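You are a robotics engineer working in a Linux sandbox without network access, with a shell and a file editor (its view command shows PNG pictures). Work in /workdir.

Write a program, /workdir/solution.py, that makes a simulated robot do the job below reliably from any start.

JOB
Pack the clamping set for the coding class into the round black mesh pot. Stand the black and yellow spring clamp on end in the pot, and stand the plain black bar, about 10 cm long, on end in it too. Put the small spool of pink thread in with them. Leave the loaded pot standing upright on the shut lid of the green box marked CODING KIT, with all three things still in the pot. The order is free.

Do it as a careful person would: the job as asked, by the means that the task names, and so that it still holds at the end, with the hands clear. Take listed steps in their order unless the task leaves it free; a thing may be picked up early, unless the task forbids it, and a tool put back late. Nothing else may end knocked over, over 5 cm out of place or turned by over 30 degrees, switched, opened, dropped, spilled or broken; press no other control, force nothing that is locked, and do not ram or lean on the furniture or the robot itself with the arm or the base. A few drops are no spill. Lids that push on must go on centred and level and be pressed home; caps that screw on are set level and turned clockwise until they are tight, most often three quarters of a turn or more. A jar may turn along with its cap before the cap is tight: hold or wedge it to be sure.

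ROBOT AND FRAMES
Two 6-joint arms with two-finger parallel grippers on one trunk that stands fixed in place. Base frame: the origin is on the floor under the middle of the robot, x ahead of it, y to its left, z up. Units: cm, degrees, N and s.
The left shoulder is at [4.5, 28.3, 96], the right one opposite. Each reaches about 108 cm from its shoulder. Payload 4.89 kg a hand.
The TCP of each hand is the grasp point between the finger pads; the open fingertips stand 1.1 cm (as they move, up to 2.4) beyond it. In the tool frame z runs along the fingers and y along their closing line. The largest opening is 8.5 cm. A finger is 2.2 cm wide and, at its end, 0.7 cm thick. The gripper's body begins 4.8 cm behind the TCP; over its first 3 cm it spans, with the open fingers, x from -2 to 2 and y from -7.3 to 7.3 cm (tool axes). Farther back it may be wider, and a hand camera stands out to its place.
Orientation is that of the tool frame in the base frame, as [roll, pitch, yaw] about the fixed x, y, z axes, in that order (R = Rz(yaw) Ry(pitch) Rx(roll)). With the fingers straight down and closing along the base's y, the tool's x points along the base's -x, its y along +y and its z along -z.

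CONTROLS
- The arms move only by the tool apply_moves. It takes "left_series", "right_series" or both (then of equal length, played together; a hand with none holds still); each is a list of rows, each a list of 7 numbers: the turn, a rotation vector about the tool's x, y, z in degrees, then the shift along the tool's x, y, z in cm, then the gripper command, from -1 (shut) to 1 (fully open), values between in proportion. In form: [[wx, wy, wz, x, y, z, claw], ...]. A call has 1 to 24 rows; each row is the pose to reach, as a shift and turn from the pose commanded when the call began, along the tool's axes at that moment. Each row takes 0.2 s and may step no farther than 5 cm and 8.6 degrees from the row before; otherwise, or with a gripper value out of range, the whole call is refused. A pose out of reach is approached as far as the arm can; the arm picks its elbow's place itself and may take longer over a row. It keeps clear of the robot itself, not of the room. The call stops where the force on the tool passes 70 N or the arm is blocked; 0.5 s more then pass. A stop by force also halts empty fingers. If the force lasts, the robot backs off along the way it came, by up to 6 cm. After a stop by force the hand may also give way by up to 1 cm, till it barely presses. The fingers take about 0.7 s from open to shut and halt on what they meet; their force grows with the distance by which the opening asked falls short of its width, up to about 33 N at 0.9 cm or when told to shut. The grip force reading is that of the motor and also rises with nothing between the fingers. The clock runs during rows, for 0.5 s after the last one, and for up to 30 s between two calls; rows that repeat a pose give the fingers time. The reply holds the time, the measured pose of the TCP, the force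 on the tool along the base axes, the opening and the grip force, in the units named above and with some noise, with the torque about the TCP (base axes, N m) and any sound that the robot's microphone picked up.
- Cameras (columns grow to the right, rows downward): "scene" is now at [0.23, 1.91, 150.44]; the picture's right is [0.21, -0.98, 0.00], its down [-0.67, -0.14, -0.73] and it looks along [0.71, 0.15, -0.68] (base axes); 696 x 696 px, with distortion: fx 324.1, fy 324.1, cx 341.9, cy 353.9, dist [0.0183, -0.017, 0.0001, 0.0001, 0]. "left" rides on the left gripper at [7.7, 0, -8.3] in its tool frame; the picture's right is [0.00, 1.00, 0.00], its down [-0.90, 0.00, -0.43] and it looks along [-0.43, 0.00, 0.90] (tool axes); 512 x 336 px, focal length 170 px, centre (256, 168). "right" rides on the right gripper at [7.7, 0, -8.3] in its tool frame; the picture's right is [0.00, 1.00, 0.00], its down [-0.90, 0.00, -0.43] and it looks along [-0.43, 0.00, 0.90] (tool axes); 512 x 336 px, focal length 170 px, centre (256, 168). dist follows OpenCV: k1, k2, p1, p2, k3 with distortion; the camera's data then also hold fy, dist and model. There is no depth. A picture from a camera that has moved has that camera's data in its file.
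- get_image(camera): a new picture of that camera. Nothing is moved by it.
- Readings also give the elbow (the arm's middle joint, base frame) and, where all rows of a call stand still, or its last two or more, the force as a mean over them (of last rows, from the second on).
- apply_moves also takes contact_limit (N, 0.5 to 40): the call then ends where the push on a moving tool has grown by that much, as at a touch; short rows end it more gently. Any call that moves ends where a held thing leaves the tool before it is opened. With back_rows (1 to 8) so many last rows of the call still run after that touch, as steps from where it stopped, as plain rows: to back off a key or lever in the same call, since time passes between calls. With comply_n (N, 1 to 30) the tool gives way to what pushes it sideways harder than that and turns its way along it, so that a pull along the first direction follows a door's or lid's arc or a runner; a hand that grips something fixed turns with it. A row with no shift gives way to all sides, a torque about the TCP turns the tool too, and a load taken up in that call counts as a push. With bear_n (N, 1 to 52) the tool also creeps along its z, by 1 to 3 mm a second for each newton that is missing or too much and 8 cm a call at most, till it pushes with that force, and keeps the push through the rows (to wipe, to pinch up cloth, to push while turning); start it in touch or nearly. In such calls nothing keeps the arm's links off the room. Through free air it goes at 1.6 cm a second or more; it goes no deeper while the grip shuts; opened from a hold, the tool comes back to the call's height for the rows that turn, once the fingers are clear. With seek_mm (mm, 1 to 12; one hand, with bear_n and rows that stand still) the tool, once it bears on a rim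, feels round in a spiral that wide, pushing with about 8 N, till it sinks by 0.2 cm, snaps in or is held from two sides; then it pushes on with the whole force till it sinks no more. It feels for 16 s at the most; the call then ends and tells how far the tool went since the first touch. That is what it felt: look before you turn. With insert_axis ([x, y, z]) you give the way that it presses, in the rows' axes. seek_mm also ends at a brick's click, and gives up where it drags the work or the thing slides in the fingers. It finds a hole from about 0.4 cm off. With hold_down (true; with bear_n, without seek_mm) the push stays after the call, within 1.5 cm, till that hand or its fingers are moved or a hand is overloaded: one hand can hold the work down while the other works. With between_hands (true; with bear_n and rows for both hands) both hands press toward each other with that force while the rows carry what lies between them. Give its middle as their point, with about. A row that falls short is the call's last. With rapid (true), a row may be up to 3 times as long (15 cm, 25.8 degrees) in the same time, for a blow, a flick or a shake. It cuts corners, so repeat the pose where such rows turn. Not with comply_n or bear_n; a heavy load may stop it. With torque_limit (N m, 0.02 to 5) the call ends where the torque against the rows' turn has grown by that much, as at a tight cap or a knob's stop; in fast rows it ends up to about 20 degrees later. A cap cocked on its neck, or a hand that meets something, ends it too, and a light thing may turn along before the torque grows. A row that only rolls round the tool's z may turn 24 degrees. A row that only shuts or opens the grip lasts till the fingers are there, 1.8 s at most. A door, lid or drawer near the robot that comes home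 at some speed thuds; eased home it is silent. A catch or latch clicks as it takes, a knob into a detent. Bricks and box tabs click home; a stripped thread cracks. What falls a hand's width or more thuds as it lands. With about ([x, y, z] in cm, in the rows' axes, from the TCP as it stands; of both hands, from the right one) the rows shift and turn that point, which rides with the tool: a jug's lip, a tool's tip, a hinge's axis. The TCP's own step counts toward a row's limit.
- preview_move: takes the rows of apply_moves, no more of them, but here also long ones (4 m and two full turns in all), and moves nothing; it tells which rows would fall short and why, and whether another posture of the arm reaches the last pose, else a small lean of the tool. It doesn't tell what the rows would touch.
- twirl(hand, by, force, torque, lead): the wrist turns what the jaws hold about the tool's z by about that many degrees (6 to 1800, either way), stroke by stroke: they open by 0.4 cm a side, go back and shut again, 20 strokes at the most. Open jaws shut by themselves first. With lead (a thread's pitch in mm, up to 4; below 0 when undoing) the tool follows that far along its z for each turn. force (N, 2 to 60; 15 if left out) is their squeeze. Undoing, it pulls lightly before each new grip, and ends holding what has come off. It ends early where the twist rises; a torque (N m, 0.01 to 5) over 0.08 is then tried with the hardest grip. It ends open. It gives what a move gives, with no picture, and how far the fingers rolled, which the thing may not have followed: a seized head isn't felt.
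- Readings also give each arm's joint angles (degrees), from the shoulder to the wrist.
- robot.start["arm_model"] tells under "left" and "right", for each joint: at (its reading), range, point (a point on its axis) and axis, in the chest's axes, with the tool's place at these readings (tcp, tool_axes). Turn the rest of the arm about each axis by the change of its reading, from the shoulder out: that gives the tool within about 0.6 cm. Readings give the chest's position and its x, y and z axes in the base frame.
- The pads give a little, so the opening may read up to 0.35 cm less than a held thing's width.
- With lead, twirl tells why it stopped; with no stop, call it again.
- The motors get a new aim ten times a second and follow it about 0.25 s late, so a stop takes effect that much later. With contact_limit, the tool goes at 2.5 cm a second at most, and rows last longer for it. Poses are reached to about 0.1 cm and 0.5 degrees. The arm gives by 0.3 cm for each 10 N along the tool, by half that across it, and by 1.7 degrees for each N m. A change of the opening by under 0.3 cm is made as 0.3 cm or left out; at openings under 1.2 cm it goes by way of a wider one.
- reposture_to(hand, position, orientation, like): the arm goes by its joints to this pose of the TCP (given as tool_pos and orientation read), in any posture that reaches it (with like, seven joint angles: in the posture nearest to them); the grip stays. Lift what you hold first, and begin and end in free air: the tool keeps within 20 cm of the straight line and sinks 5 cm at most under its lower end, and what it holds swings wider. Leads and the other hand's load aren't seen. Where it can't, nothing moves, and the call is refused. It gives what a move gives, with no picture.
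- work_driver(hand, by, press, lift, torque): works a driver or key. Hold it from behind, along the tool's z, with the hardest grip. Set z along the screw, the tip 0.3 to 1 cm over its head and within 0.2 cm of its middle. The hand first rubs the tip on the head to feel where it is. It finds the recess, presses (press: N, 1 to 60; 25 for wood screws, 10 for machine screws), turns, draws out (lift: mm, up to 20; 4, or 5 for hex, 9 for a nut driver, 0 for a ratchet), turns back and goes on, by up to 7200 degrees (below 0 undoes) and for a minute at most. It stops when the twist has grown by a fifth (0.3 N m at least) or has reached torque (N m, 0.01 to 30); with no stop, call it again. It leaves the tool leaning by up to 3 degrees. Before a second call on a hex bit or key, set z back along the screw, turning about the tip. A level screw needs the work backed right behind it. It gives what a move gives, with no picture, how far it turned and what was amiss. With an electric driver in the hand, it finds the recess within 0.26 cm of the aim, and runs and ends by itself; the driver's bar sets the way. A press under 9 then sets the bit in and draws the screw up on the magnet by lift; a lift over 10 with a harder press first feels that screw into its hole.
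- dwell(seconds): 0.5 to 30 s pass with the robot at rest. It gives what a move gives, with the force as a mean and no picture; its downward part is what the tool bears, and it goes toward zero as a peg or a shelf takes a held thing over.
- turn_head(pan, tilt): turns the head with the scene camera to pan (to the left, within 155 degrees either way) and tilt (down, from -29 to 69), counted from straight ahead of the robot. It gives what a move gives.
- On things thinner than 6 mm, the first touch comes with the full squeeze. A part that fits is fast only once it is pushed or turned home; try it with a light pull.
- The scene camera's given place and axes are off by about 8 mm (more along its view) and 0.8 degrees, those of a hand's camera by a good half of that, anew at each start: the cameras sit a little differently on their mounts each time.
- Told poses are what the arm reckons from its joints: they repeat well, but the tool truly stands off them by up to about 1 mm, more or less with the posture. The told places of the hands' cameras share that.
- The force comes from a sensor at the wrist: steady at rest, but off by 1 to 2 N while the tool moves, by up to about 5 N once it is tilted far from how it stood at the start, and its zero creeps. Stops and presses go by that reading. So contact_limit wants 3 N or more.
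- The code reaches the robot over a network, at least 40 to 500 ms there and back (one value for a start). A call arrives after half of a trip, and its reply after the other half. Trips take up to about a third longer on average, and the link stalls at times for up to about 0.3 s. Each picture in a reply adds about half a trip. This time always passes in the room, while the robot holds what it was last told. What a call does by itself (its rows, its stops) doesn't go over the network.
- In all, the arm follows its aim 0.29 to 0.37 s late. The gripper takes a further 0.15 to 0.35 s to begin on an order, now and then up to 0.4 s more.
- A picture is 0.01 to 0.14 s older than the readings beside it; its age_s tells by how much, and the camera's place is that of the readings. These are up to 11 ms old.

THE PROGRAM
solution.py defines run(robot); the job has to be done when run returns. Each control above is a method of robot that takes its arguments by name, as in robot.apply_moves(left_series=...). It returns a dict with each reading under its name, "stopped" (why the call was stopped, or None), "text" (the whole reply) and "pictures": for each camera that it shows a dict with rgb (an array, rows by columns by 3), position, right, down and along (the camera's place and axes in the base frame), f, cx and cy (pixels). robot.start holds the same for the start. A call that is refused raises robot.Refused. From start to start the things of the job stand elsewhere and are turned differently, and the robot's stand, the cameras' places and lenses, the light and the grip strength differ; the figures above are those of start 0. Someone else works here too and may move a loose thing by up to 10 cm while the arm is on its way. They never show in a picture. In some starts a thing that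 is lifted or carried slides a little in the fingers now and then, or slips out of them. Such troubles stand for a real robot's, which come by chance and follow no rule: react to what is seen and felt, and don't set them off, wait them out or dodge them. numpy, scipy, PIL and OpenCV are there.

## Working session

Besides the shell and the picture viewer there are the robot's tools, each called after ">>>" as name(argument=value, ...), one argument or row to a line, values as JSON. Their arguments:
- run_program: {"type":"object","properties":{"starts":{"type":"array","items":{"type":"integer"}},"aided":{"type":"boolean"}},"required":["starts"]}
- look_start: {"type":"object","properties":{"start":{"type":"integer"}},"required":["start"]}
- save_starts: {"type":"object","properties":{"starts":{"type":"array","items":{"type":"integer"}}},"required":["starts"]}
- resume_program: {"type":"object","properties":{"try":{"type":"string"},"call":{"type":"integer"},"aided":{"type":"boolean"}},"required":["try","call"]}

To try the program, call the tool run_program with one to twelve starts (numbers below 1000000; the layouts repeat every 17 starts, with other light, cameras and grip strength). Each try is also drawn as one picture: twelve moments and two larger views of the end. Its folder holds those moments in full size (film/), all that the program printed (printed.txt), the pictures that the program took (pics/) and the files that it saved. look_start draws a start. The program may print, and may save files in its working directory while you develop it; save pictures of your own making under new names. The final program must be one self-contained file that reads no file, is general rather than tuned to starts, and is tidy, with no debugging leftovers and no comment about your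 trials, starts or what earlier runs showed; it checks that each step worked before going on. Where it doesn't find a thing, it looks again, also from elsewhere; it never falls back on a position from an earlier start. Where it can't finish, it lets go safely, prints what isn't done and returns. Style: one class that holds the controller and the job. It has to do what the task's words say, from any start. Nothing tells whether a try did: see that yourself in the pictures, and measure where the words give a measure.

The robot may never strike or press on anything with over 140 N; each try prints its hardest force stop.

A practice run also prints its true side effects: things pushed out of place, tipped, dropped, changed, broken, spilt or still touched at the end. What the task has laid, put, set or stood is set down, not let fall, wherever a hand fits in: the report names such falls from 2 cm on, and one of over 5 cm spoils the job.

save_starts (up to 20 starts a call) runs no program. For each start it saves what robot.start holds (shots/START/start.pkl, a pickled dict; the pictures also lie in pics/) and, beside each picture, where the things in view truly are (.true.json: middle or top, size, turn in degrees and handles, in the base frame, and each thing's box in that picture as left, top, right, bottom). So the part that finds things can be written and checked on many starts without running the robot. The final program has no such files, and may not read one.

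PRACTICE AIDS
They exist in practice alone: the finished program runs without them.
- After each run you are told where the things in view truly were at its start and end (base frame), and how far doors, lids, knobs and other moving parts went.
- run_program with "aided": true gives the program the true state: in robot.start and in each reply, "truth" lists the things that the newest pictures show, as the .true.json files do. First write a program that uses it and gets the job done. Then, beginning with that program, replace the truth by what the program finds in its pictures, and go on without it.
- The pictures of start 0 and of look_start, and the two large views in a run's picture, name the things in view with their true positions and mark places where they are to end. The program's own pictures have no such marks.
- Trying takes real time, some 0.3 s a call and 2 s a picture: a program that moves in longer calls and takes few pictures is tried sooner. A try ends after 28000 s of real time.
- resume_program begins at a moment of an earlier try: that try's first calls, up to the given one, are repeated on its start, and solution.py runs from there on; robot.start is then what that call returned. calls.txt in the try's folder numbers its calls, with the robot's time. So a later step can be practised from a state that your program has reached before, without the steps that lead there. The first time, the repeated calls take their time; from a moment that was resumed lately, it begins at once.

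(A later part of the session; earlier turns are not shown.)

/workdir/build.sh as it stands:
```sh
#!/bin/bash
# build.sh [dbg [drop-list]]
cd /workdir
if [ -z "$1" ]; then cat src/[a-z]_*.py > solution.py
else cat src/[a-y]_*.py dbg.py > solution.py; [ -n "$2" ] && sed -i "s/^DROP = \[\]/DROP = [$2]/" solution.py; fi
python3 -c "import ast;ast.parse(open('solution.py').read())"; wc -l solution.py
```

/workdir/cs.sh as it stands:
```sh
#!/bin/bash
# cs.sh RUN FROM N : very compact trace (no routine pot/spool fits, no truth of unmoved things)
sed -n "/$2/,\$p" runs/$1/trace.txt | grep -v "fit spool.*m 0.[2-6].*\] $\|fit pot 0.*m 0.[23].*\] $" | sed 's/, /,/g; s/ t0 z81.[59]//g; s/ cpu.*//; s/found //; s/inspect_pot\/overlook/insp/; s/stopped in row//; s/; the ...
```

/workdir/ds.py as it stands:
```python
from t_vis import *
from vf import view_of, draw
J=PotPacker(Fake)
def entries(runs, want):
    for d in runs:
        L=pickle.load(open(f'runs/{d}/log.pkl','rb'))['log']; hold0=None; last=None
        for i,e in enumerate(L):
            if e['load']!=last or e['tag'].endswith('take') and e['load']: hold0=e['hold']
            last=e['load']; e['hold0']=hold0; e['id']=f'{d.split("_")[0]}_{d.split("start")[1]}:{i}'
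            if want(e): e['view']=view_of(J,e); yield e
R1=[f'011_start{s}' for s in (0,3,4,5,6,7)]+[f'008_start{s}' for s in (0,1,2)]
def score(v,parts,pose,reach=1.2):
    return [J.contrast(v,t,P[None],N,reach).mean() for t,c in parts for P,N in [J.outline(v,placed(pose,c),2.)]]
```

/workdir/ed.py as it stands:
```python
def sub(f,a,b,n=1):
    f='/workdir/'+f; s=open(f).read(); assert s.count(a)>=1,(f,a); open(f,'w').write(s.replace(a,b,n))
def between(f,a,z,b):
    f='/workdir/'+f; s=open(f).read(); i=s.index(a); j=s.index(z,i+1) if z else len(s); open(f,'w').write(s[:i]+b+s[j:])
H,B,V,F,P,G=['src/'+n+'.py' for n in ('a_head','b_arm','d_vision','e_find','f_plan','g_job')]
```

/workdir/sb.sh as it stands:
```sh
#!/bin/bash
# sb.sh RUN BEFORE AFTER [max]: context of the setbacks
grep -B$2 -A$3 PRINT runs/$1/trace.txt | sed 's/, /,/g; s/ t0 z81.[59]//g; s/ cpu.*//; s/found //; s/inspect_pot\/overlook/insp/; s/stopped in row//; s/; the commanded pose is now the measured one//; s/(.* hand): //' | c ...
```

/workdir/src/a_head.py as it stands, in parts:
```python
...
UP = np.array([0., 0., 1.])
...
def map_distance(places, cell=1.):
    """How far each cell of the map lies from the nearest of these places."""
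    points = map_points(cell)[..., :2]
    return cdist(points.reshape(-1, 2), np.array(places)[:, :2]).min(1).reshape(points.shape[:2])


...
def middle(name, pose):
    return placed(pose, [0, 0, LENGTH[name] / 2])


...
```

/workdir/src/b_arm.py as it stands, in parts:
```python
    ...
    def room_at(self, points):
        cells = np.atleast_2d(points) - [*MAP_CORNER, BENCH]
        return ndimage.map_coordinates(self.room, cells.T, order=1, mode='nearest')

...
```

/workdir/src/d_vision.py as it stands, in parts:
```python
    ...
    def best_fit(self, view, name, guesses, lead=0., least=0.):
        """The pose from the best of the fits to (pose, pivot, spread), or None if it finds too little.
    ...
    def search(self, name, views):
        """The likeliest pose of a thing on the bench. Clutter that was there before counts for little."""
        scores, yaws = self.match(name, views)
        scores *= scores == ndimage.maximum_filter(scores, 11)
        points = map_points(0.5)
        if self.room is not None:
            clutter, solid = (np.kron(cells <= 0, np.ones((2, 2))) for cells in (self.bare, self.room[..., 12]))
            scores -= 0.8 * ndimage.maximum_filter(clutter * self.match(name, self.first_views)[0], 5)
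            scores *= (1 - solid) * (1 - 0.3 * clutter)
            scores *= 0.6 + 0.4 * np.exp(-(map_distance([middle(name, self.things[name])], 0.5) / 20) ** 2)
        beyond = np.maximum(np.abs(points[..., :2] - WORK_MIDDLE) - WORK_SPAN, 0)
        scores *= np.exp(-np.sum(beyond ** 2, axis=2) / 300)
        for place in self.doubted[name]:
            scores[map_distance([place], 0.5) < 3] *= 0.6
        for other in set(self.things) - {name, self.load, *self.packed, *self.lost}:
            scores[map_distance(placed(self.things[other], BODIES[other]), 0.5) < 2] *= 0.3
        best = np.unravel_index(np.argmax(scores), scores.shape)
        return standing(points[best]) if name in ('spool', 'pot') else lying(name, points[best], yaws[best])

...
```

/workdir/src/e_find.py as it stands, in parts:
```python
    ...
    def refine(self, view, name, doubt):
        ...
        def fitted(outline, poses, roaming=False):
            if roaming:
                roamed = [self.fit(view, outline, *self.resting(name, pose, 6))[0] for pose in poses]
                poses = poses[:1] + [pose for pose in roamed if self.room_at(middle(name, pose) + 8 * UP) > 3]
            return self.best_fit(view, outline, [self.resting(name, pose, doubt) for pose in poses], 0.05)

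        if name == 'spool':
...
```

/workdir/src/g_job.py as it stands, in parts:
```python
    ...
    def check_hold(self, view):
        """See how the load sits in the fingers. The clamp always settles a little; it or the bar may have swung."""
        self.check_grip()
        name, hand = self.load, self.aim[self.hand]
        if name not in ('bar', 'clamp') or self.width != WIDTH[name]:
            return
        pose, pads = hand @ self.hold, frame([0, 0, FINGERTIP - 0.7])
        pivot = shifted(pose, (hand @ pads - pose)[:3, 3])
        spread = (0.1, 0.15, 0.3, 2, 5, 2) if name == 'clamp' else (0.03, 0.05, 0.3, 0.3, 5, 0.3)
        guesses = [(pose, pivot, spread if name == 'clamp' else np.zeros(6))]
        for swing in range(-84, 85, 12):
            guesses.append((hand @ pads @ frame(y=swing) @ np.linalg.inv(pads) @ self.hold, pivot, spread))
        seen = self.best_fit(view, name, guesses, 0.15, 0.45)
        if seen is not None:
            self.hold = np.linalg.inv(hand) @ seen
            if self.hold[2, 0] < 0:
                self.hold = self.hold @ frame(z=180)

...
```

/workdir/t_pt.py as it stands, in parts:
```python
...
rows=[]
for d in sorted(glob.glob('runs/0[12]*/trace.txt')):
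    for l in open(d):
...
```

View /workdir/v/a.png

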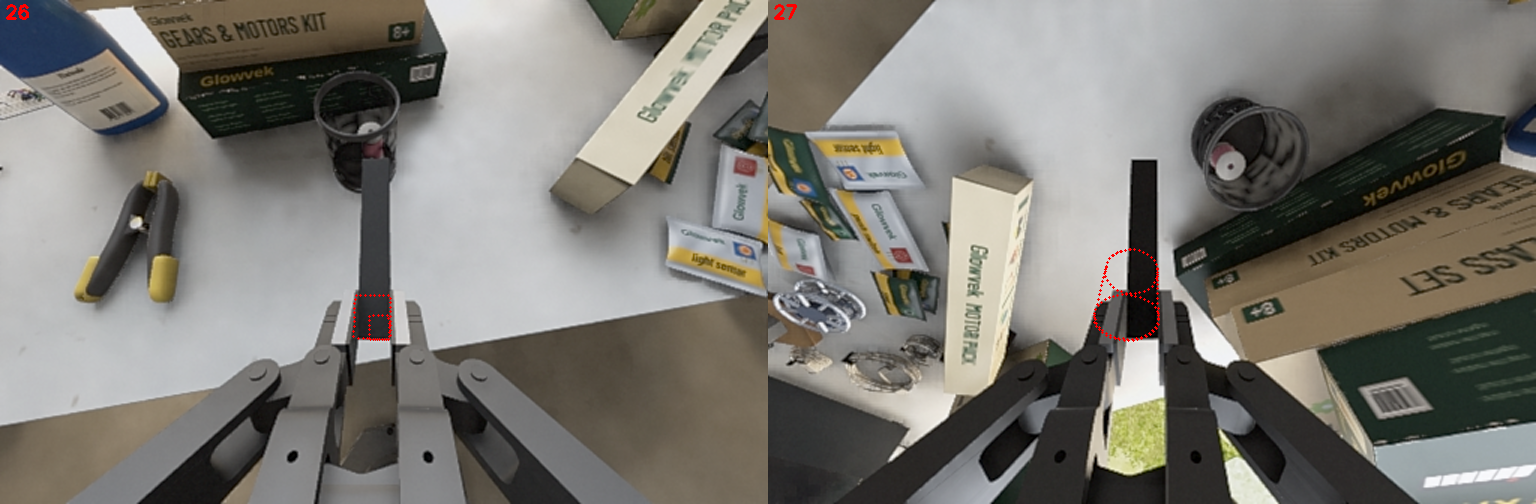

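```bash
cd /workdir && grep -H "fit bar [1-9][0-9]*/16" runs/0{15,16,17,19,20,21,22,23,24}*/trace.txt | sed 's/runs\///; s/\/trace.txt//; s/, /,/g; s/found//; s/  */ /g' | cut -c1-140; cat t_k.py
```

```text
015_start10: 195.5 fit bar 8/16 [0.99,0.75] m 0.76 moved [0.22,1.14] err [0.05,0.11,-0.0] 
015_start10: 201.9 fit bar 8/16 [0.97,0.64] m 0.57 moved [0.45,2.91] err [-0.2,-0.09,0.0] 
015_start11: 234.1 fit bar 1/16 [0.74,0.68] m 0.47 moved [1.5,9.62] err [-3.1,-1.84,0.26] 
015_start11: 245.2 fit bar 13/16 [0.58,0.78] m 0.36 moved [1.44,5.02] err [-0.16,0.03,0.46] 
015_start12: 139.1 fit bar 1/16 [0.78,0.5] m 0.41 moved [1.07,6.16] err [-0.69,2.15,1.32] 
015_start12: 176.2 fit bar 10/16 [0.88,0.75] m 0.43 moved [1.49,0.38] err [-0.18,-0.1,0.3] 
015_start12: 186.9 fit bar 9/16 [0.64,0.38] m 0.31 moved [0.39,1.5] err [0.83,0.78,0.47] NONE
015_start13: 157.5 fit bar 5/16 [0.92,0.78] m 0.53 moved [0.24,0.75] err [-0.17,0.12,1.23] 
015_start13: 168.3 fit bar 3/16 [0.63,0.53] m 0.33 moved [1.88,9.39] err [1.85,0.0,2.25] 
015_start13: 189.4 fit bar 12/16 [0.75,0.76] m 0.43 moved [1.02,2.83] err [-0.29,0.18,-0.32] 
015_start13: 195.5 fit bar 4/16 [0.81,0.5] m 0.33 moved [0.92,2.67] err [2.52,1.96,1.13] 
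015_start13: 205.8 fit bar 12/16 [0.7,0.75] m 0.48 moved [1.07,2.26] err [-0.17,0.17,-1.26] 
015_start13: 212.0 fit bar 4/16 [0.75,0.53] m 0.31 moved [1.75,3.59] err [3.07,2.43,0.02] 
015_start13: 261.9 fit bar 1/16 [0.77,0.5] m 0.43 moved [0.49,4.83] err [-3.41,-2.04,-3.09] 
015_start13: 271.0 fit bar 15/16 [0.87,0.8] m 0.63 moved [0.17,2.49] err [0.02,0.01,-0.13] 
015_start13: 277.6 fit bar 5/16 [0.81,0.28] m 0.42 moved [1.2,4.35] err [1.49,1.19,0.19] NONE
015_start14: 148.4 fit bar 8/16 [1.0,0.75] m 0.5 moved [0.53,2.28] err [-0.08,-0.05,-0.15] 
015_start14: 160.6 fit bar 8/16 [0.94,0.74] m 0.7 moved [1.08,4.88] err [-0.04,0.16,-0.97] 
015_start16: 121.1 fit bar 1/16 [0.75,0.5] m 0.41 moved [0.43,4.18] err [-4.06,0.13,-3.08] 
015_start16: 133.9 fit bar 15/16 [0.87,0.75] m 0.64 moved [0.41,5.89] err [0.24,-0.0,-0.18] 
015_start16: 140.6 fit bar 5/16 [0.8,0.29] m 0.45 moved [0.75,2.95] err [1.95,1.45,0.51] NONE
015_start5: 153.9 fit bar 8/16 [1.0,0.75] m 0.8 moved [0.28,1.46] err [0.04,0.07,-0.09] 
016_start14: 271.8 fit bar 8/16 [1.0,0.77] m 0.81 moved [0.72,4.17] err [-0.01,0.17,-0.25] 
016_start15: 131.0 fit bar 9/16 [0.84,0.62] m 0.38 moved [0.56,3.68] err [0.2,-0.03,1.01] 
016_start15: 194.8 fit bar 2/16 [0.91,0.61] m 0.44 moved [1.12,5.1] err [0.06,-0.05,1.28] 
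016_start16: 164.7 fit bar 1/16 [0.78,0.5] m 0.4 moved [0.38,4.59] err [-4.03,0.1,-3.07] 
016_start16: 180.6 fit bar 14/16 [0.9,0.8] m 0.7 moved [1.86,16.56] err [0.19,0.04,-0.15] 
016_start2: 129.5 fit bar 8/16 [0.9,0.75] m 0.67 moved [0.35,1.59] err [-0.04,0.1,-0.15] 
016_start9: 143.7 fit bar 1/16 [0.74,0.25] m 0.33 moved [1.24,9.67] err [-3.02,-2.85,-3.02] NONE
016_start9: 169.0 fit bar 8/16 [1.0,0.75] m 0.78 moved [0.24,1.35] err [0.13,0.07,-0.01] 
017_start0: 363.4 fit bar 1/16 [0.78,0.28] m 0.24 moved [0.86,1.38] err [-2.26,-2.68,-3.57] NONE
017_start0: 373.9 fit bar 8/16 [0.91,0.76] m 0.58 moved [0.4,2.1] err [0.05,-0.03,-0.08] 
017_start1: 166.0 fit bar 8/16 [1.0,0.78] m 0.62 moved [0.3,1.58] err [-0.12,0.04,-0.13] 
017_start9: 138.8 fit bar 1/16 [0.77,0.25] m 0.33 moved [1.11,8.92] err [-3.22,-2.7,-3.02] NONE
019_start1: 336.5 fit bar 8/16 [0.83,0.78] m 0.54 moved [0.27,1.61] err [0.03,-0.03,-0.11] 
020_start1: 163.6 fit bar 8/16 [1.0,0.78] m 0.62 moved [0.32,1.49] err [-0.02,0.03,-0.1] 
020_start1: 179.2 fit bar 8/16 [0.94,0.78] m 0.74 moved [0.35,2.04] err [0.02,-0.08,-0.06] 
020_start3: 270.9 fit bar 8/16 [1.0,0.76] m 0.72 moved [0.59,3.37] err [0.25,-0.02,0.39] 
020_start6: 193.6 fit bar 7/16 [0.91,0.75] m 0.64 moved [0.63,2.32] err [0.02,0.0,-0.42] 
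021_start4: 225.7 fit bar 8/16 [0.93,0.62] m 0.34 moved [0.25,1.34] err [-0.03,-0.2,0.07] 
021_start4: 234.0 fit bar 8/16 [0.99,0.62] m 0.49 moved [0.25,0.45] err [-0.11,-0.1,0.01] 
021_start4: 343.3 fit bar 7/16 [1.0,0.75] m 0.9 moved [0.83,4.97] err [-0.02,0.01,-0.31] 
021_start4: 399.6 fit bar 7/16 [1.0,0.76] m 0.84 moved [0.94,5.43] err [-0.06,-0.05,-0.21] 
022_start36: 134.8 fit bar 8/16 [1.0,0.75] m 0.59 moved [0.44,2.1] err [0.08,0.17,0.03] 
022_start39: 121.9 fit bar 8/16 [1.0,0.77] m 0.57 moved [0.26,1.56] err [0.01,-0.24,-0.08] 
022_start39: 131.1 fit bar 7/16 [0.93,0.76] m 0.78 moved [0.99,4.28] err [-0.1,0.03,-1.05] 
022_start40: 285.3 fit bar 8/16 [0.87,0.8] m 0.63 moved [0.21,0.84] err [-0.06,0.01,0.04] 
022_start41: 115.0 fit bar 8/16 [1.0,0.78] m 0.73 moved [0.26,0.25] err [0.02,0.06,-0.04] 
022_start43: 224.7 fit bar 1/16 [0.77,0.24] m 0.34 moved [0.59,5.54] err [-2.87,-2.63,-2.91] NONE
022_start43: 235.6 fit bar 8/16 [1.0,0.75] m 0.91 moved [0.84,5.32] err [-0.02,-0.01,-0.3] 
022_start45: 178.8 fit bar 8/16 [0.97,0.76] m 0.82 moved [0.33,0.42] err [0.19,0.03,-0.17] 
023_start36: 123.3 fit bar 7/16 [0.91,0.75] m 0.65 moved [0.56,3.13] err [0.13,0.03,-0.07] 
024_start48: 152.8 fit bar 8/16 [1.0,0.75] m 0.9 moved [0.21,1.15] err [0.0,0.13,0.11] 
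024_start49: 114.5 fit bar 1/16 [0.76,0.47] m 0.41 moved [0.56,6.84] err [-3.97,0.56,-3.05] 
024_start49: 361.1 fit bar 15/16 [0.91,0.77] m 0.65 moved [0.21,3.97] err [0.03,-0.1,0.02] 
024_start50: 130.6 fit bar 1/16 [0.77,0.47] m 0.38 moved [0.6,6.27] err [-3.96,0.26,-3.06] 
024_start50: 142.3 fit bar 15/16 [0.87,0.77] m 0.56 moved [0.4,5.64] err [0.24,-0.03,0.01] 
024_start50: 233.7 fit bar 8/16 [1.0,0.73] m 0.61 moved [0.64,4.04] err [-0.05,0.09,-0.08] 
024_start50: 299.6 fit bar 8/16 [0.87,0.77] m 0.58 moved [0.88,4.79] err [0.17,-0.14,-0.1] 
024_start50: 312.3 fit bar 8/16 [0.81,0.76] m 0.54 moved [0.5,2.9] err [0.06,0.02,-0.23] 
024_start52: 129.3 fit bar 8/16 [1.0,0.77] m 0.61 moved [0.18,0.78] err [-0.08,-0.03,-0.05] 
024_start53: 133.8 fit bar 8/16 [0.99,0.75] m 0.7 moved [0.46,2.86] err [0.03,0.13,0.07] 
024_start54: 132.8 fit bar 8/16 [1.0,0.77] m 0.77 moved [0.75,4.51] err [0.24,0.01,-0.2] 
024_start55: 191.5 fit bar 8/16 [0.96,0.65] m 0.53 moved [0.23,0.99] err [-0.25,-0.06,-0.02] 
024_start55: 230.1 fit bar 1/16 [0.78,0.24] m 0.36 moved [0.17,3.79] err [-3.54,-2.06,-3.09] NONE
024_start55: 240.2 fit bar 8/16 [1.0,0.75] m 0.82 moved [0.71,3.49] err [-0.03,0.09,-0.2] 
024_start55: 245.9 fit bar 8/16 [1.0,0.75] m 0.86 moved [0.18,0.32] err [-0.02,0.15,-0.01] 
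024_start56: 124.5 fit bar 8/16 [1.0,0.74] m 0.84 moved [0.53,3.35] err [0.13,0.09,-0.0] 
from ds import *
import itertools
for d in sys.argv[1:]:
    try: L=pickle.load(open(f'runs/{d}/log.pkl','rb'))['log']
    except Exception: continue
    G=[list(g) for k,g in itertools.groupby(L,key=lambda e:'seek/sweep' in e['tag']) if k]
    if not G or 'survey' not in L[16]['tag']: continue
    J=PotPacker(Fake); J.chart([view_of(J,e) for e in L[:8]],[view_of(J,e) for e in L[8:17]]); res=[]; done=set()
    for g in G:
        T={}
        for e in g: T.update(e['truth'])
        V=[view_of(J,e) for e in g]; e=g[0]
        for n,N in NAMES.items():
            if N not in T or n==e['load'] or T[N]['foot_top_z'][0]>81.7 or T[N]['foot_top_z'][0]<80: continue
            c=np.array(T[N]['centre']); key=(n,*np.round(c[:2]/2))
            if key in done: continue
            done.add(key)
            J.things=dict(e['things']); J.load=e['load']; J.packed=[p for p in e['packed'] if p!=n]; J.lost=[n]; J.pot_fell=T.get('pen pot',{'tilt':0})['tilt']>30
            J.things[n]=shifted(J.things[n],[8,-8,0])
            p=J.search(n,V); err=np.linalg.norm(middle(n,p)[:2]-c[:2])
            res.append(n[0] if err<3.2 else f'{n}!{np.round(middle(n,p)[:2]).tolist()}/{c[:2].tolist()}t{T[N]["tilt"]}')
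    print(d,*res,flush=True)
```

```bash
cd /workdir && python3 - <<'EOF'
from ed import *
sub(G,"""        seen = self.best_fit(view, name, guesses, 0.15, 0.45)
""","""        seen = self.best_fit(view, name, guesses, 0.15, 0.45 if name == 'clamp' else (0.82, 0.45))
""")
sub(F,"""                poses = poses[:1] + [pose for pose in roamed if self.room_at(middle(name, pose) + 8 * UP) > 3]
""","""                poses = poses[:1] + [pose for pose in roamed if self.room_at(middle(name, pose) + 8 * UP) > 3
                                     and np.linalg.norm(middle(name, pose) - place) < 13]
""")
sub(V,"scores[map_distance([place], 0.5) < 3] *= 0.6","scores[map_distance([place], 0.5) < 3] *= 0.85 if name == 'pot' else 0.6")
EOF
./build.sh dbg; python3 t_k.py 024_start49; ./sb.sh 024_start50 4 3 30
```

```text
1373 solution.py
024_start49 p c
 140.3   fit pot 0/2 [0.58,0.8,0.87] m 0.31 moved [0.08,0.0] err [0.16,0.0,0.0] 
 142.3   fit bar 15/16 [0.87,0.77] m 0.56 moved [0.4,5.64] err [0.24,-0.03,0.01] 
 142.3 plan bar right tilt 45.36 slot 47.0
 146.3   STOP right  9 the held thing left the tool short [2.25,1.4,2.12] F [-0.5,1.3,-0.4] op 0.0 z 105.27 heard: thud
 146.3 PRINT Setback: a move was cut short.
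 152.0 PIC 28 insp spool:[61.2,-4.0,84.0] pot:[59.8,-2.6,86.4]
 152.0   fit pot 0/2 [0.79,0.83,0.79] m 0.24 moved [0.08,0.0] err [0.08,0.01,0.0] 
 152.0   fit spool 9/22 [0.05,1.0,1.0] m 0.26 moved [0.3,0.0] err [0.15,0.08,0.05] 
 174.0 search bar [43.0,5.5,82.4] true [64.7,16.6,82.4] 180
 177.5 PIC 38 seek/overlook spool:[61.2,-4.0,84.0] pot:[59.8,-2.6,86.4]
 177.5   fit bar 0/1 [0.0,0.0] m -0.0 moved [0.27,0.22] err [-21.75,-11.37,0.0] NONE
 177.5 PRINT Setback: the bar is not where it was.
 181.1 PIC 39 insp spool:[61.2,-4.0,84.0] pot:[59.8,-2.6,86.4]
 181.1   fit pot 0/2 [0.81,0.83,0.8] m 0.24 moved [0.02,0.0] err [0.08,0.03,0.0] 
 181.1   fit spool 0/22 [0.1,1.0,1.0] m 0.26 moved [0.02,0.0] err [0.17,0.1,0.05] 
--
 227.9   grip 1.6 28.8
 232.1 PIC 52 take spool:[61.2,-4.0,84.0] pot:[59.8,-2.6,86.4] bar:[64.6,16.6,96.2] t178 z95.1
 233.7   fit bar 8/16 [1.0,0.73] m 0.61 moved [0.64,4.04] err [-0.05,0.09,-0.08] 
 239.7   STOP left  18 the held thing left the tool short [-0.2,1.18,-1.77] F [0.5,0.5,-0.3] op 0.0 z 103.73 heard: thud
 239.7 PRINT Setback: a move was cut short.
 244.8 PIC 53 insp spool:[61.2,-4.0,84.0] pot:[59.8,-2.6,86.4]
 244.8   fit pot 0/2 [0.84,0.84,0.84] m 0.27 moved [0.27,0.0] err [-0.18,-0.04,0.0] 
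 244.8   fit spool 9/22 [0.24,1.0,1.0] m 0.38 moved [0.37,0.0] err [-0.04,0.0,0.05] 
--
 459.8   STOP right touch short [0.06,0.18,2.25] F [1.7,-0.4,-2.2] op 7.84 z 114.45
 466.6 PIC 81 check_shelved spool:[87.3,0.0,109.2] t0 z107.1 pot:[85.8,1.4,111.6] t0 z106.7 bar:[86.3,2.9,112.1] t90 z107.1 clamp:[85.1,-1.0,114.7] t85 z107.0
 466.6   glimpse 0.19 0.15
 466.6   fit clamp 0/7 [0.95,0.76] m 0.57 moved [0.94,23.66] err [-0.9,-0.05,0.18] 
 476.2 PRINT Done.
```

```bash
cd /workdir && ./build.sh dbg "('pot',11),('pot',17),('pot',24),('pot',31)" && cp -r src src_v3
```

```text
1373 solution.py
```

>>> run_program(
  starts=[48,51,52,53,54,56],
  aided=true,
)

```text
start 48: the program ran to its end; ended at 723 s after 381 calls; force stops 0; side effects: pen pot was dropped, not set down; picture: runs/025_start48/film.png
truly, at the start (base frame, cm): thread spool middle [70.7, -2.0, 83.6], turned -1.0 degrees; pen pot middle [60.3, 3.3, 86.4], turned -27.0 degrees; spring clamp middle [57.5, 38.4, 82.7], turned 10.0 degrees; black spacer bar middle [72.5, -14.2, 82.4], turned -132.0 degrees; kit box middle [97.0, 1.3, 103.4], turned -91.0 degrees
truly, at the end (base frame, cm): pen pot middle [51.2, 22.8, 4.9], turned -112.0 degrees; spring clamp middle [67.7, 28.3, 82.7], turned -149.0 degrees; kit box middle [97.0, 1.3, 103.4], turned -91.0 degrees; lamp pouch middle [50.6, -55.2, 82.3], turned -48.0 degrees
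truly, parts that move: spray bottle trigger turns from 0 (shut) to 20 (open) degrees: -0 at the start, -0 to -0 on the way, -0 at the end; science class set lid turns from 0 (shut) to 130 (open) degrees: -0 at the start, -0 to -0 on the way, -0 at the end; coding kit lid turns from 0 (shut) to 130 (open) degrees: -0 at the start, -0 to -0 on the way, -0 at the end; first circuits lid turns from 0 (shut) to 130 (open) degrees: -0 at the start, -0 to -0 on the way, -0 at the end; motors kit lid turns from 0 (shut) to 130 (open) degrees: -0 at the start, -0 to -0 on the way, -0 at the end
DROP pot 31 [66.0, 3.0, 110.0] 5.61
there is no way for pot. pot ?.x25 Not done: clamp is not in pot; pot does not stand on lid.

start 51: the program ran to its end; ended at 669 s after 356 calls; force stops 0; side effects: pen pot tipped; pen pot was dropped, not set down; pen pot was let fall 18 cm into its place; picture: runs/025_start51/film.png
truly, at the start (base frame, cm): thread spool middle [53.9, 17.3, 83.6], turned -173.0 degrees; pen pot middle [68.0, 9.0, 86.4], turned 110.0 degrees; spring clamp middle [51.9, 29.7, 82.7], turned -121.0 degrees; black spacer bar middle [58.9, -5.3, 82.4], turned -159.0 degrees; kit box middle [92.0, 11.3, 103.4], turned -91.0 degrees
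truly, at the end (base frame, cm): thread spool middle [69.8, 1.9, 83.5], turned -172.0 degrees; pen pot middle [71.5, 0.7, 85.4], turned -141.0 degrees; spring clamp middle [56.5, 29.5, 82.7], turned -119.0 degrees; black spacer bar middle [73.6, -0.8, 82.9], turned 63.0 degrees; kit box middle [92.0, 11.3, 103.4], turned -91.0 degrees; lamp pouch middle [45.6, -45.2, 82.3], turned -48.0 degrees; fan pouch middle [52.0, -57.1, 83.6], turned -60.0 degrees
truly, parts that move: spray bottle trigger turns from 0 (shut) to 20 (open) degrees: -0 at the start, -0 to -0 on the way, -0 at the end; science class set lid turns from 0 (shut) to 130 (open) degrees: -0 at the start, -0 to -0 on the way, -0 at the end; coding kit lid turns from 0 (shut) to 130 (open) degrees: -0 at the start, -0 to -0 on the way, -0 at the end; motors kit lid turns from 0 (shut) to 130 (open) degrees: -0 at the start, -0 to -0 on the way, -0 at the end; first circuits lid turns from 0 (shut) to 130 (open) degrees: -0 at the start, -0 to -0 on the way, -0 at the end
DROP pot 17 [68.0, 9.0, 101.0] 5.68
spool ?. spool has slipped out. bar has caught on rim. clamp has caught on rim. cut. pot ?.x2 pot is off its place. pot ?. pot is off its place.x2 pot ?. pot is off its place. pot ?.2 Not done: spool is not in pot; bar is not in pot; clamp is not in pot; pot does not stand on lid.

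start 52: the program ran to its end; ended at 940 s after 451 calls; force stops 0; side effects: pen pot was dropped, not set down; pen pot was let fall 10 cm into its place; picture: runs/025_start52/film.png
truly, at the start (base frame, cm): thread spool middle [52.0, -18.7, 83.6], turned -100.0 degrees; pen pot middle [69.4, -3.4, 86.4], turned 159.0 degrees; spring clamp middle [60.0, 44.7, 82.7], turned -74.0 degrees; black spacer bar middle [65.5, -20.0, 82.4], turned -149.0 degrees; kit box middle [92.0, 1.3, 103.4], turned -91.0 degrees
truly, at the end (base frame, cm): thread spool middle [68.8, -3.4, 83.3], turned 101.0 degrees; pen pot middle [69.7, -2.8, 86.4], turned 169.0 degrees; spring clamp middle [67.2, -2.3, 89.6], turned 107.0 degrees; black spacer bar middle [70.5, -5.1, 86.9], turned -99.0 degrees; kit box middle [92.0, 1.3, 103.4], turned -91.0 degrees; lamp pouch middle [45.6, -55.2, 82.3], turned -48.0 degrees; light sensor pouch middle [49.9, -47.0, 82.2], turned -119.0 degrees
truly, parts that move: spray bottle trigger turns from 0 (shut) to 20 (open) degrees: -0 at the start, -0 to -0 on the way, -0 at the end; science class set lid turns from 0 (shut) to 130 (open) degrees: -0 at the start, -0 to -0 on the way, -0 at the end; coding kit lid turns from 0 (shut) to 130 (open) degrees: -0 at the start, -0 to -0 on the way, -0 at the end; motors kit lid turns from 0 (shut) to 130 (open) degrees: -0 at the start, -0 to -0 on the way, -0 at the end; first circuits lid turns from 0 (shut) to 130 (open) degrees: -0 at the start, -0 to -0 on the way, -0 at the end
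DROP pot 11 [69.0, -4.0, 94.0] 5.59
jaws did not close on spool. spool ?. cut.x9 clamp does not get to floor of pot. clamp has caught on rim. cut.3 Not done: pot does not stand on lid.

start 53: the program ran to its end; ended at 736 s after 396 calls; force stops 0; side effects: none; picture: runs/025_start53/film.png
truly, at the start (base frame, cm): thread spool middle [72.5, 15.7, 83.6], turned 120.0 degrees; pen pot middle [66.8, 3.2, 86.4], turned -1.0 degrees; spring clamp middle [62.8, 49.6, 82.7], turned -129.0 degrees; black spacer bar middle [65.7, -8.3, 82.4], turned 15.0 degrees; kit box middle [97.0, 6.3, 103.4], turned -91.0 degrees
truly, at the end (base frame, cm): thread spool middle [96.1, 3.7, 109.2], turned 46.0 degrees; pen pot middle [95.2, 5.7, 111.6], turned -41.0 degrees; spring clamp middle [94.5, 3.8, 114.7], turned 150.0 degrees; black spacer bar middle [97.9, 5.9, 112.1], turned 6.0 degrees; kit box middle [97.0, 6.3, 103.4], turned -91.0 degrees; lamp pouch middle [50.6, -50.2, 82.3], turned -48.0 degrees
truly, parts that move: science class set lid turns from 0 (shut) to 130 (open) degrees: -0 at the start, -0 to -0 on the way, -0 at the end; coding kit lid turns from 0 (shut) to 130 (open) degrees: -0 at the start, -0 to -0 on the way, -0 at the end; spray bottle trigger turns from 0 (shut) to 20 (open) degrees: -0 at the start, -0 to -0 on the way, -0 at the end; first circuits lid turns from 0 (shut) to 130 (open) degrees: -0 at the start, -0 to -0 on the way, -0 at the end; motors kit lid turns from 0 (shut) to 130 (open) degrees: -0 at the start, -0 to -0 on the way, -0 at the end; middle window handle turns from 0 (shut) to 110 (open) degrees: -0 at the start, -0 to -0 on the way, -0 at the end
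DROP pot 11 [67.0, 3.0, 94.0] 5.64
bar ?. cut.x3 bar ?. cut. Done.

start 54: the program ran to its end; ended at 762 s after 415 calls; force stops 0; side effects: none; picture: runs/025_start54/film.png
truly, at the start (base frame, cm): thread spool middle [58.3, -13.4, 83.6], turned 70.0 degrees; pen pot middle [53.8, -6.2, 86.4], turned 177.0 degrees; spring clamp middle [57.2, 17.7, 82.7], turned -102.0 degrees; black spacer bar middle [53.9, -21.1, 82.4], turned -106.0 degrees; kit box middle [92.0, 1.3, 103.4], turned -91.0 degrees
truly, at the end (base frame, cm): pen pot middle [90.4, 0.2, 111.6], turned -147.0 degrees; spring clamp middle [89.1, -2.0, 114.9], turned 179.0 degrees; black spacer bar middle [91.0, 0.2, 111.8], turned -76.0 degrees; kit box middle [92.0, 1.3, 103.4], turned -91.0 degrees; lamp pouch middle [45.6, -55.2, 82.3], turned -48.0 degrees; light sensor pouch middle [49.9, -47.0, 82.2], turned -119.0 degrees
truly, parts that move: spray bottle trigger turns from 0 (shut) to 20 (open) degrees: -0 at the start, -0 to -0 on the way, -0 at the end; science class set lid turns from 0 (shut) to 130 (open) degrees: -0 at the start, -0 to -0 on the way, -0 at the end; first circuits lid turns from 0 (shut) to 130 (open) degrees: -0 at the start, -0 to -0 on the way, -0 at the end; coding kit lid turns from 0 (shut) to 130 (open) degrees: -0 at the start, -0 to -0 on the way, -0 at the end; motors kit lid turns from 0 (shut) to 130 (open) degrees: -0 at the start, -0 to -0 on the way, -0 at the end; middle window handle turns from 0 (shut) to 110 (open) degrees: -0 at the start, -0 to -0 on the way, -0 at the end
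DROP pot 24 [55.0, -6.0, 108.0] 5.61
cut.x3 pot is off its place. clamp does not get to floor of pot. pot is off its place. clamp does not get to floor of pot.x3 jaws did not close on pot. Done.

start 56: the program ran to its end; ended at 572 s after 293 calls; force stops 0; side effects: pen pot tipped; pen pot was dropped, not set down; pen pot was let fall 18 cm into its place; picture: runs/025_start56/film.png
truly, at the start (base frame, cm): thread spool middle [52.3, -24.3, 83.6], turned -132.0 degrees; pen pot middle [49.6, 10.8, 86.4], turned -119.0 degrees; spring clamp middle [63.5, 28.3, 82.7], turned 160.0 degrees; black spacer bar middle [64.8, -0.6, 82.4], turned -170.0 degrees; kit box middle [92.0, 6.3, 103.4], turned -91.0 degrees
truly, at the end (base frame, cm): thread spool middle [58.8, 11.7, 83.3], turned 96.0 degrees; pen pot middle [59.6, 11.9, 85.4], turned -87.0 degrees; spring clamp middle [61.9, 37.1, 82.7], turned -1.0 degrees; black spacer bar middle [71.0, 11.0, 82.3], turned 83.0 degrees; kit box middle [92.0, 6.3, 103.4], turned -91.0 degrees; spray bottle middle [82.8, 26.1, 95.0], turned 110.0 degrees; spray bottle trigger middle [84.0, 22.7, 104.0], turned to -0.0 degrees (shut 0.0, open 20.0); cross screwdriver middle [75.0, 52.0, 83.0], turned -84.0 degrees; soldered prototype board middle [89.0, 42.0, 82.1], turned -76.0 degrees; lamp pouch middle [45.6, -50.2, 82.3], turned -48.0 degrees; printed gear middle [87.0, 55.0, 82.6], turned -90.0 degrees; science class set lid middle [90.1, 3.5, 100.3], turned to -0.0 degrees (shut 0.0, open 130.0); coding kit lid middle [92.0, 6.3, 106.6], turned to -0.0 degrees (shut 0.0, open 130.0); kit box middle [90.2, 3.5, 97.1], turned -92.0 degrees
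truly, parts that move: spray bottle trigger turns from 0 (shut) to 20 (open) degrees: -0 at the start, -0 to -0 on the way, -0 at the end; science class set lid turns from 0 (shut) to 130 (open) degrees: -0 at the start, -0 to -0 on the way, -0 at the end; coding kit lid turns from 0 (shut) to 130 (open) degrees: -0 at the start, -0 to -0 on the way, -0 at the end; first circuits lid turns from 0 (shut) to 130 (open) degrees: -0 at the start, -0 to -0 on the way, -0 at the end; motors kit lid turns from 0 (shut) to 130 (open) degrees: -0 at the start, -0 to -0 on the way, -0 at the end
DROP pot 17 [50.0, 11.0, 101.0] 5.61
cut.x2 pot is off its place. a place is out of reach.x24 Not done: spool is not in pot; bar is not in pot; clamp is not in pot; pot does not stand on lid.
```

```bash
cd /workdir && ./cs.sh 025_start56 "PRINT DROP" 42 's/spool:[^ ]* \(t[0-9]* z[^ ]* \)\?//' ; echo; ./cs.sh 025_start52 "PRINT DROP" 200 | grep -v "PIC\|fit" | head -50
```

```text
 302.8 PRINT DROP pot 17
 302.8 PRINT a move was cut short.
 315.6 STOP left touch short [0.06,-0.04,1.45] F [-0.8,-0.3,2.3] op 5.61 z 94.95
 323.0 STOP left short [0.03,-0.28,0.6] F [0.0,-5.7,15.5] op 5.76 z 94.1
 323.0 grip 5.76 41.2
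 324.9 STOP left short [0.06,0.16,-0.62] F [-0.6,-0.6,-0.4] op 5.61 z 101.88
 324.9 PRINT a move was cut short.
 336.9 STOP left touch short [-0.03,-0.08,0.54] F [-0.9,-1.1,2.6] op 5.61 z 94.04
 341.9 grip 5.68 40.6
 349.6 PIC 47 put_aside pot:[59.6,11.9,85.4] t91 z79.7 bar:[71.0,11.0,82.3] t90 z81.5 clamp:[67.9,31.1,91.5] t8 z89.2
 355.3 STOP left touch short [0.03,0.02,3.78] F [-0.4,-0.1,2.5] op 5.61 z 83.78
 364.5 PIC 48 insp pot:[59.6,11.9,85.4] t91 z79.7 bar:[71.0,11.0,82.3] t90 z81.5
 364.5 fit pot 6/13 [0.94,0.8,0.85] m 0.34 moved [0.02,0.28] err [0.0,-0.16,0.1] 
 364.5 PRINT the pot is off its place.
 371.0 PIC 49 insp pot:[59.6,11.9,85.4] t91 z79.7 bar:[71.0,11.0,82.3] t90 z81.5
 375.5 PIC 50 make_room/overlook pot:[59.6,11.9,85.4] t91 z79.7
 384.9 PIC 51 make_room/take pot:[59.6,11.9,85.4] t91 z79.7
 384.9 fit clamp 0/1 [0.9,1.0,1.0] m 0.81 moved [1.0,1.4] err [0.19,0.15,0.0] 
 387.0 PIC 52 make_room/take pot:[59.6,11.9,85.4] t91 z79.7
 387.0 fit clamp 0/1 [0.91,0.88,0.94] m 0.71 moved [0.15,0.13] err [0.09,0.07,0.0] 
 392.5 grip 1.56 41.5
 396.4 PIC 53 make_room/take pot:[59.6,11.9,85.4] t91 z79.7 clamp:[67.1,31.8,96.8] t2 z95.5
 397.7 fit clamp 0/16 [0.63,0.74,0.91] m 0.57 moved [0.24,3.01] err [0.12,0.22,-0.14] 
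 414.3 PIC 54 put_aside pot:[59.6,11.9,85.4] t91 z79.7 clamp:[61.1,36.9,90.8] t1 z89.5
 415.7 fit clamp 0/16 [0.56,0.7,0.89] m 0.5 moved [0.18,0.63] err [-0.07,0.08,-0.05] 
 424.3 STOP left touch short [0.01,0.03,2.37] F [-0.6,0.1,1.5] op 1.56 z 84.2
 433.5 PIC 55 insp pot:[59.6,11.9,85.4] t91 z79.7
 439.2 PIC 56 make_room/overlook pot:[59.6,11.9,85.4] t91 z79.7
 449.0 PIC 57 make_room/take pot:[59.6,11.9,85.4] t91 z79.7
 449.0 fit clamp 0/1 [1.0,1.0,1.0] m 0.85 moved [0.17,1.21] err [-0.08,0.11,0.0] 
 451.1 PIC 58 make_room/take pot:[59.6,11.9,85.4] t91 z79.7
 451.1 fit clamp 0/1 [0.93,0.94,0.92] m 0.75 moved [0.05,0.27] err [-0.03,0.06,0.0] 
 456.5 grip 1.56 42.3
 460.3 PIC 59 make_room/take pot:[59.6,11.9,85.4] t91 z79.7 clamp:[61.1,36.6,96.8] t1 z95.5
 461.6 fit clamp 0/16 [0.54,0.77,0.89] m 0.48 moved [0.18,2.49] err [0.02,0.1,-0.07] 
 475.4 PIC 60 put_aside pot:[59.6,11.9,85.4] t91 z79.7 clamp:[59.0,28.2,90.7] t2 z89.3
 476.8 fit clamp 0/16 [0.59,0.82,0.94] m 0.54 moved [0.27,1.07] err [0.02,-0.14,-0.18] 
 486.0 STOP left touch short [0.02,0.04,2.48] F [-0.6,-0.6,1.0] op 1.56 z 84.27
 492.6 PIC 61 insp pot:[59.6,11.9,85.4] t91 z79.7
 498.2 PIC 62 make_room/overlook pot:[59.6,11.9,85.4] t91 z79.7
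 505.7 PIC 63 make_room/take pot:[59.6,11.9,85.4] t91 z79.7
 505.7 fit clamp 0/1 [0.86,1.0,1.0] m 0.83 moved [0.35,1.94] err [0.08,-0.13,0.0] 

 352.7 PRINT DROP pot 11
 352.7 PRINT a move was cut short.
 366.9 STOP right touch short [-0.14,0.06,1.97] F [1.7,0.9,0.5] op 5.59 z 95.47
 371.8 STOP right 10 the held thing left the tool short [-0.02,0.03,0.1] F [1.3,0.4,0.5] op 8.51 z 93.6
 373.5 STOP right short [-0.17,0.24,0.7] F [-0.5,5.6,12.1] op 5.63 z 94.3
 373.5 grip 5.63 29.8
 375.6 STOP right short [0.21,0.05,-0.72] F [1.2,0.4,-1.8] op 5.59 z 101.78
 375.6 PRINT a move was cut short.
 388.7 STOP right touch short [0.0,-0.03,0.75] F [1.1,0.7,0.5] op 5.57 z 94.25
 395.6 STOP right short [-0.09,0.22,0.66] F [0.6,4.8,10.5] op 5.63 z 94.16
 395.6 grip 5.63 29.6
 397.7 STOP right short [0.12,-0.04,-0.67] F [1.3,0.4,-1.9] op 5.57 z 101.83
 397.7 PRINT a move was cut short.
 410.8 STOP right touch short [0.06,0.03,0.54] F [1.3,1.1,0.3] op 5.57 z 94.04
 416.5 STOP right short [-0.07,0.14,0.65] F [1.2,4.7,9.5] op 5.63 z 94.15
 416.5 grip 5.63 30.0
 418.8 STOP right short [0.12,-0.01,-0.62] F [1.2,0.4,-1.9] op 5.57 z 101.88
 418.8 PRINT a move was cut short.
 432.2 STOP right touch short [0.0,0.09,0.57] F [1.5,0.7,0.0] op 5.57 z 94.07
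 437.4 STOP right short [-0.09,0.14,0.66] F [1.4,5.4,10.7] op 5.63 z 94.16
 437.4 grip 5.63 30.3
 439.5 STOP right short [0.12,0.05,-0.71] F [1.2,0.1,-1.7] op 5.57 z 101.79
 439.5 PRINT a move was cut short.
 453.0 STOP right touch short [0.04,0.03,0.56] F [1.0,0.7,0.5] op 5.57 z 94.06
 459.6 STOP right short [-0.11,0.19,0.67] F [1.3,4.9,11.0] op 5.63 z 94.17
 459.6 grip 5.63 29.9
 461.7 STOP right short [0.23,0.0,-0.68] F [0.8,-0.3,-2.1] op 5.57 z 101.82
 461.7 PRINT a move was cut short.
 475.1 STOP right touch short [-0.05,0.03,0.57] F [1.0,0.8,-0.3] op 5.57 z 94.07
 481.6 STOP right short [-0.1,0.11,0.73] F [2.0,5.1,10.9] op 5.68 z 94.23
 481.6 grip 5.68 30.3
 483.7 STOP right short [0.15,0.0,-0.73] F [1.1,0.0,-2.1] op 5.57 z 101.77
 483.7 PRINT a move was cut short.
 496.5 STOP right touch short [0.01,0.03,0.6] F [1.6,0.9,0.1] op 5.57 z 94.1
 503.4 STOP right short [-0.07,0.2,0.71] F [2.0,4.9,10.1] op 5.63 z 94.21
 503.4 grip 5.63 29.6
 505.5 STOP right short [0.1,-0.07,-0.71] F [1.3,-0.1,-2.0] op 5.57 z 101.79
 505.5 PRINT a move was cut short.
 519.0 STOP right touch short [0.02,0.0,0.62] F [1.2,0.8,0.1] op 5.57 z 94.12
 524.4 STOP right short [-0.12,0.19,0.74] F [1.2,5.7,11.2] op 5.63 z 94.24
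 524.4 grip 5.63 30.1
 526.5 STOP right short [0.18,-0.02,-0.76] F [1.1,0.2,-1.9] op 5.57 z 101.74
 526.5 PRINT a move was cut short.
 540.2 STOP right touch short [0.0,0.07,0.65] F [1.0,0.1,0.3] op 5.57 z 94.15
 546.4 grip 5.57 30.4
 563.3 STOP right touch short [0.05,0.01,3.82] F [1.2,-0.6,0.5] op 5.52 z 83.82
 575.7 plan clamp left tilt 56.36 slot -20.0
 604.6 grip 1.47 31.2
 624.0 plan clamp left tilt 55.77 slot -20.0
 644.3 STOP left touch short [-0.15,-0.2,1.21] F [-0.3,0.6,0.2] op 1.47 z 98.51
```

```bash
cd /workdir && tail -32 runs/025_start56/trace.txt | head -10 | cut -c1-160; echo; ./cs.sh 025_start51 "PRINT DROP" 60 's/spool:[^ ]* \(t[0-9]* z[^ ]* \)\?//; s/bar:.*//' | grep -v STOP | head -36
```

```text
 507.8   fit clamp 0/1 found [0.95, 1.0, 0.94] m 0.8 moved [0.06, 0.65] err [0.08, -0.09, 0.0] 
 513.2   grip 1.56 41.3
 517.0 PIC 65 make_room/take pot:[59.6, 11.9, 85.4] t91 z79.7 clamp:[58.8, 28.5, 96.7] t2 z95.4
 518.4   fit clamp 0/16 found [0.65, 0.73, 0.81] m 0.44 moved [0.29, 2.1] err [0.09, -0.07, -0.14] 
 532.5 PIC 66 put_aside pot:[59.6, 11.9, 85.4] t91 z79.7 clamp:[61.8, 37.0, 90.9] t3 z89.5
 533.9   fit clamp 0/16 found [0.54, 0.77, 0.85] m 0.54 moved [0.17, 0.88] err [0.13, 0.16, -0.11] 
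 542.3   STOP left touch short [-0.09, -0.05, 2.51] F [0.0, -0.1, 1.6] op 1.56 z 84.28
 546.7 PRINT Setback: a place is out of reach.
 550.6 PRINT Setback: a place is out of reach.
 551.5 PRINT Setback: a place is out of reach.

 356.6 PRINT DROP pot 17
 356.6 PRINT a move was cut short.
 376.9 grip 5.6 42.5
 383.7 PIC 59 put_aside pot:[71.5,0.7,85.4] t91 z80.5 
 397.2 PIC 60 insp pot:[71.5,0.7,85.4] t91 z80.5 
 397.2 fit pot 2/5 [0.76,0.0,0.29] m 0.17 moved [0.14,1.19] err [3.66,15.89,0.1] NONE
 397.2 fit pot 0/1 [0.24,0.05,0.21] m 0.02 moved [3.38,0.0] err [-3.59,5.15,1.0] NONE
 397.2 PRINT the pot is not where it was.
 404.3 PIC 61 insp pot:[71.5,0.7,85.4] t91 z80.5 
 404.3 fit pot 1/7 [0.75,0.0,0.29] m 0.19 moved [0.3,1.9] err [3.54,15.79,0.1] NONE
 404.3 fit pot 0/1 [0.22,0.13,0.17] m 0.03 moved [4.02,0.0] err [-3.54,4.51,1.0] NONE
 404.3 PRINT the pot is not where it was.
 412.2 PIC 62 insp pot:[71.5,0.7,85.4] t91 z80.5 
 412.2 fit pot 5/6 [0.5,0.58,0.64] m 0.23 moved [0.1,0.03] err [-0.22,0.17,0.1] 
 412.2 PRINT the pot is off its place.
 418.4 PIC 63 insp pot:[71.5,0.7,85.4] t91 z80.5 
 425.5 PIC 64 make_room/overlook pot:[71.5,0.7,85.4] t91 z80.5
 425.5 PRINT the pot is not where it was.
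 433.1 PIC 65 insp pot:[71.5,0.7,85.4] t91 z80.5
 433.1 PRINT the pot is off its place.
 439.5 PIC 66 insp pot:[71.5,0.7,85.4] t91 z80.5
 439.5 fit pot 2/3 [0.3,0.82,0.61] m 0.19 moved [0.24,6.05] err [-0.14,0.09,0.1] 
 445.6 PIC 67 make_room/overlook pot:[71.5,0.7,85.4] t91 z80.5
 445.6 fit pot 0/3 [0.55,0.37,0.61] m 0.18 moved [0.06,0.2] err [-0.09,0.11,0.1] 
 445.6 PRINT the pot is off its place.
 451.9 PIC 68 insp pot:[71.5,0.7,85.4] t91 z80.5
 457.6 PIC 69 make_room/overlook pot:[71.5,0.7,85.4] t91 z80.5
 457.6 PRINT the pot is not where it was.
 464.0 PIC 70 insp pot:[71.5,0.7,85.4] t91 z80.5
 464.0 PRINT the pot is off its place.
 470.2 PIC 71 insp pot:[71.5,0.7,85.4] t91 z80.5
 470.2 fit pot 0/2 [0.62,0.21,0.64] m 0.13 moved [0.04,0.58] err [-0.17,0.13,0.1] NONE
 470.2 fit pot 0/1 [0.43,0.02,0.24] m 0.06 moved [1.09,0.0] err [-0.73,-0.75,1.0] NONE
 470.2 PRINT the pot is not where it was.
 478.6 PIC 72 insp pot:[71.5,0.7,85.4] t91 z80.5
 478.6 fit pot 0/1 [0.18,0.42,0.41] m 0.15 moved [0.32,0.19] err [0.03,-0.08,0.1] NONE
```

```bash
cd /workdir && python3 vf.py 3 x2.5,70 025_start51 62:0 63:0 64:0 65:0 67:0 71:0 && grep -A2 "PIC 6[3-5]" runs/025_start51/trace.txt | grep fit | cut -c1-130
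```

```text
 418.4   fit pot 0/5 found [0.42, 0.74, 0.73] m 0.23 moved [0.29, 0.2] err [-0.02, -0.04, 0.1] 
 425.5   fit pot 0/4 found [0.33, 0.7, 0.6] m 0.2 moved [0.14, 0.56] err [-0.11, 0.06, 0.1] 
 433.1   fit pot 0/3 found [0.3, 0.79, 0.61] m 0.2 moved [0.07, 0.5] err [-0.14, 0.1, 0.1] 
```

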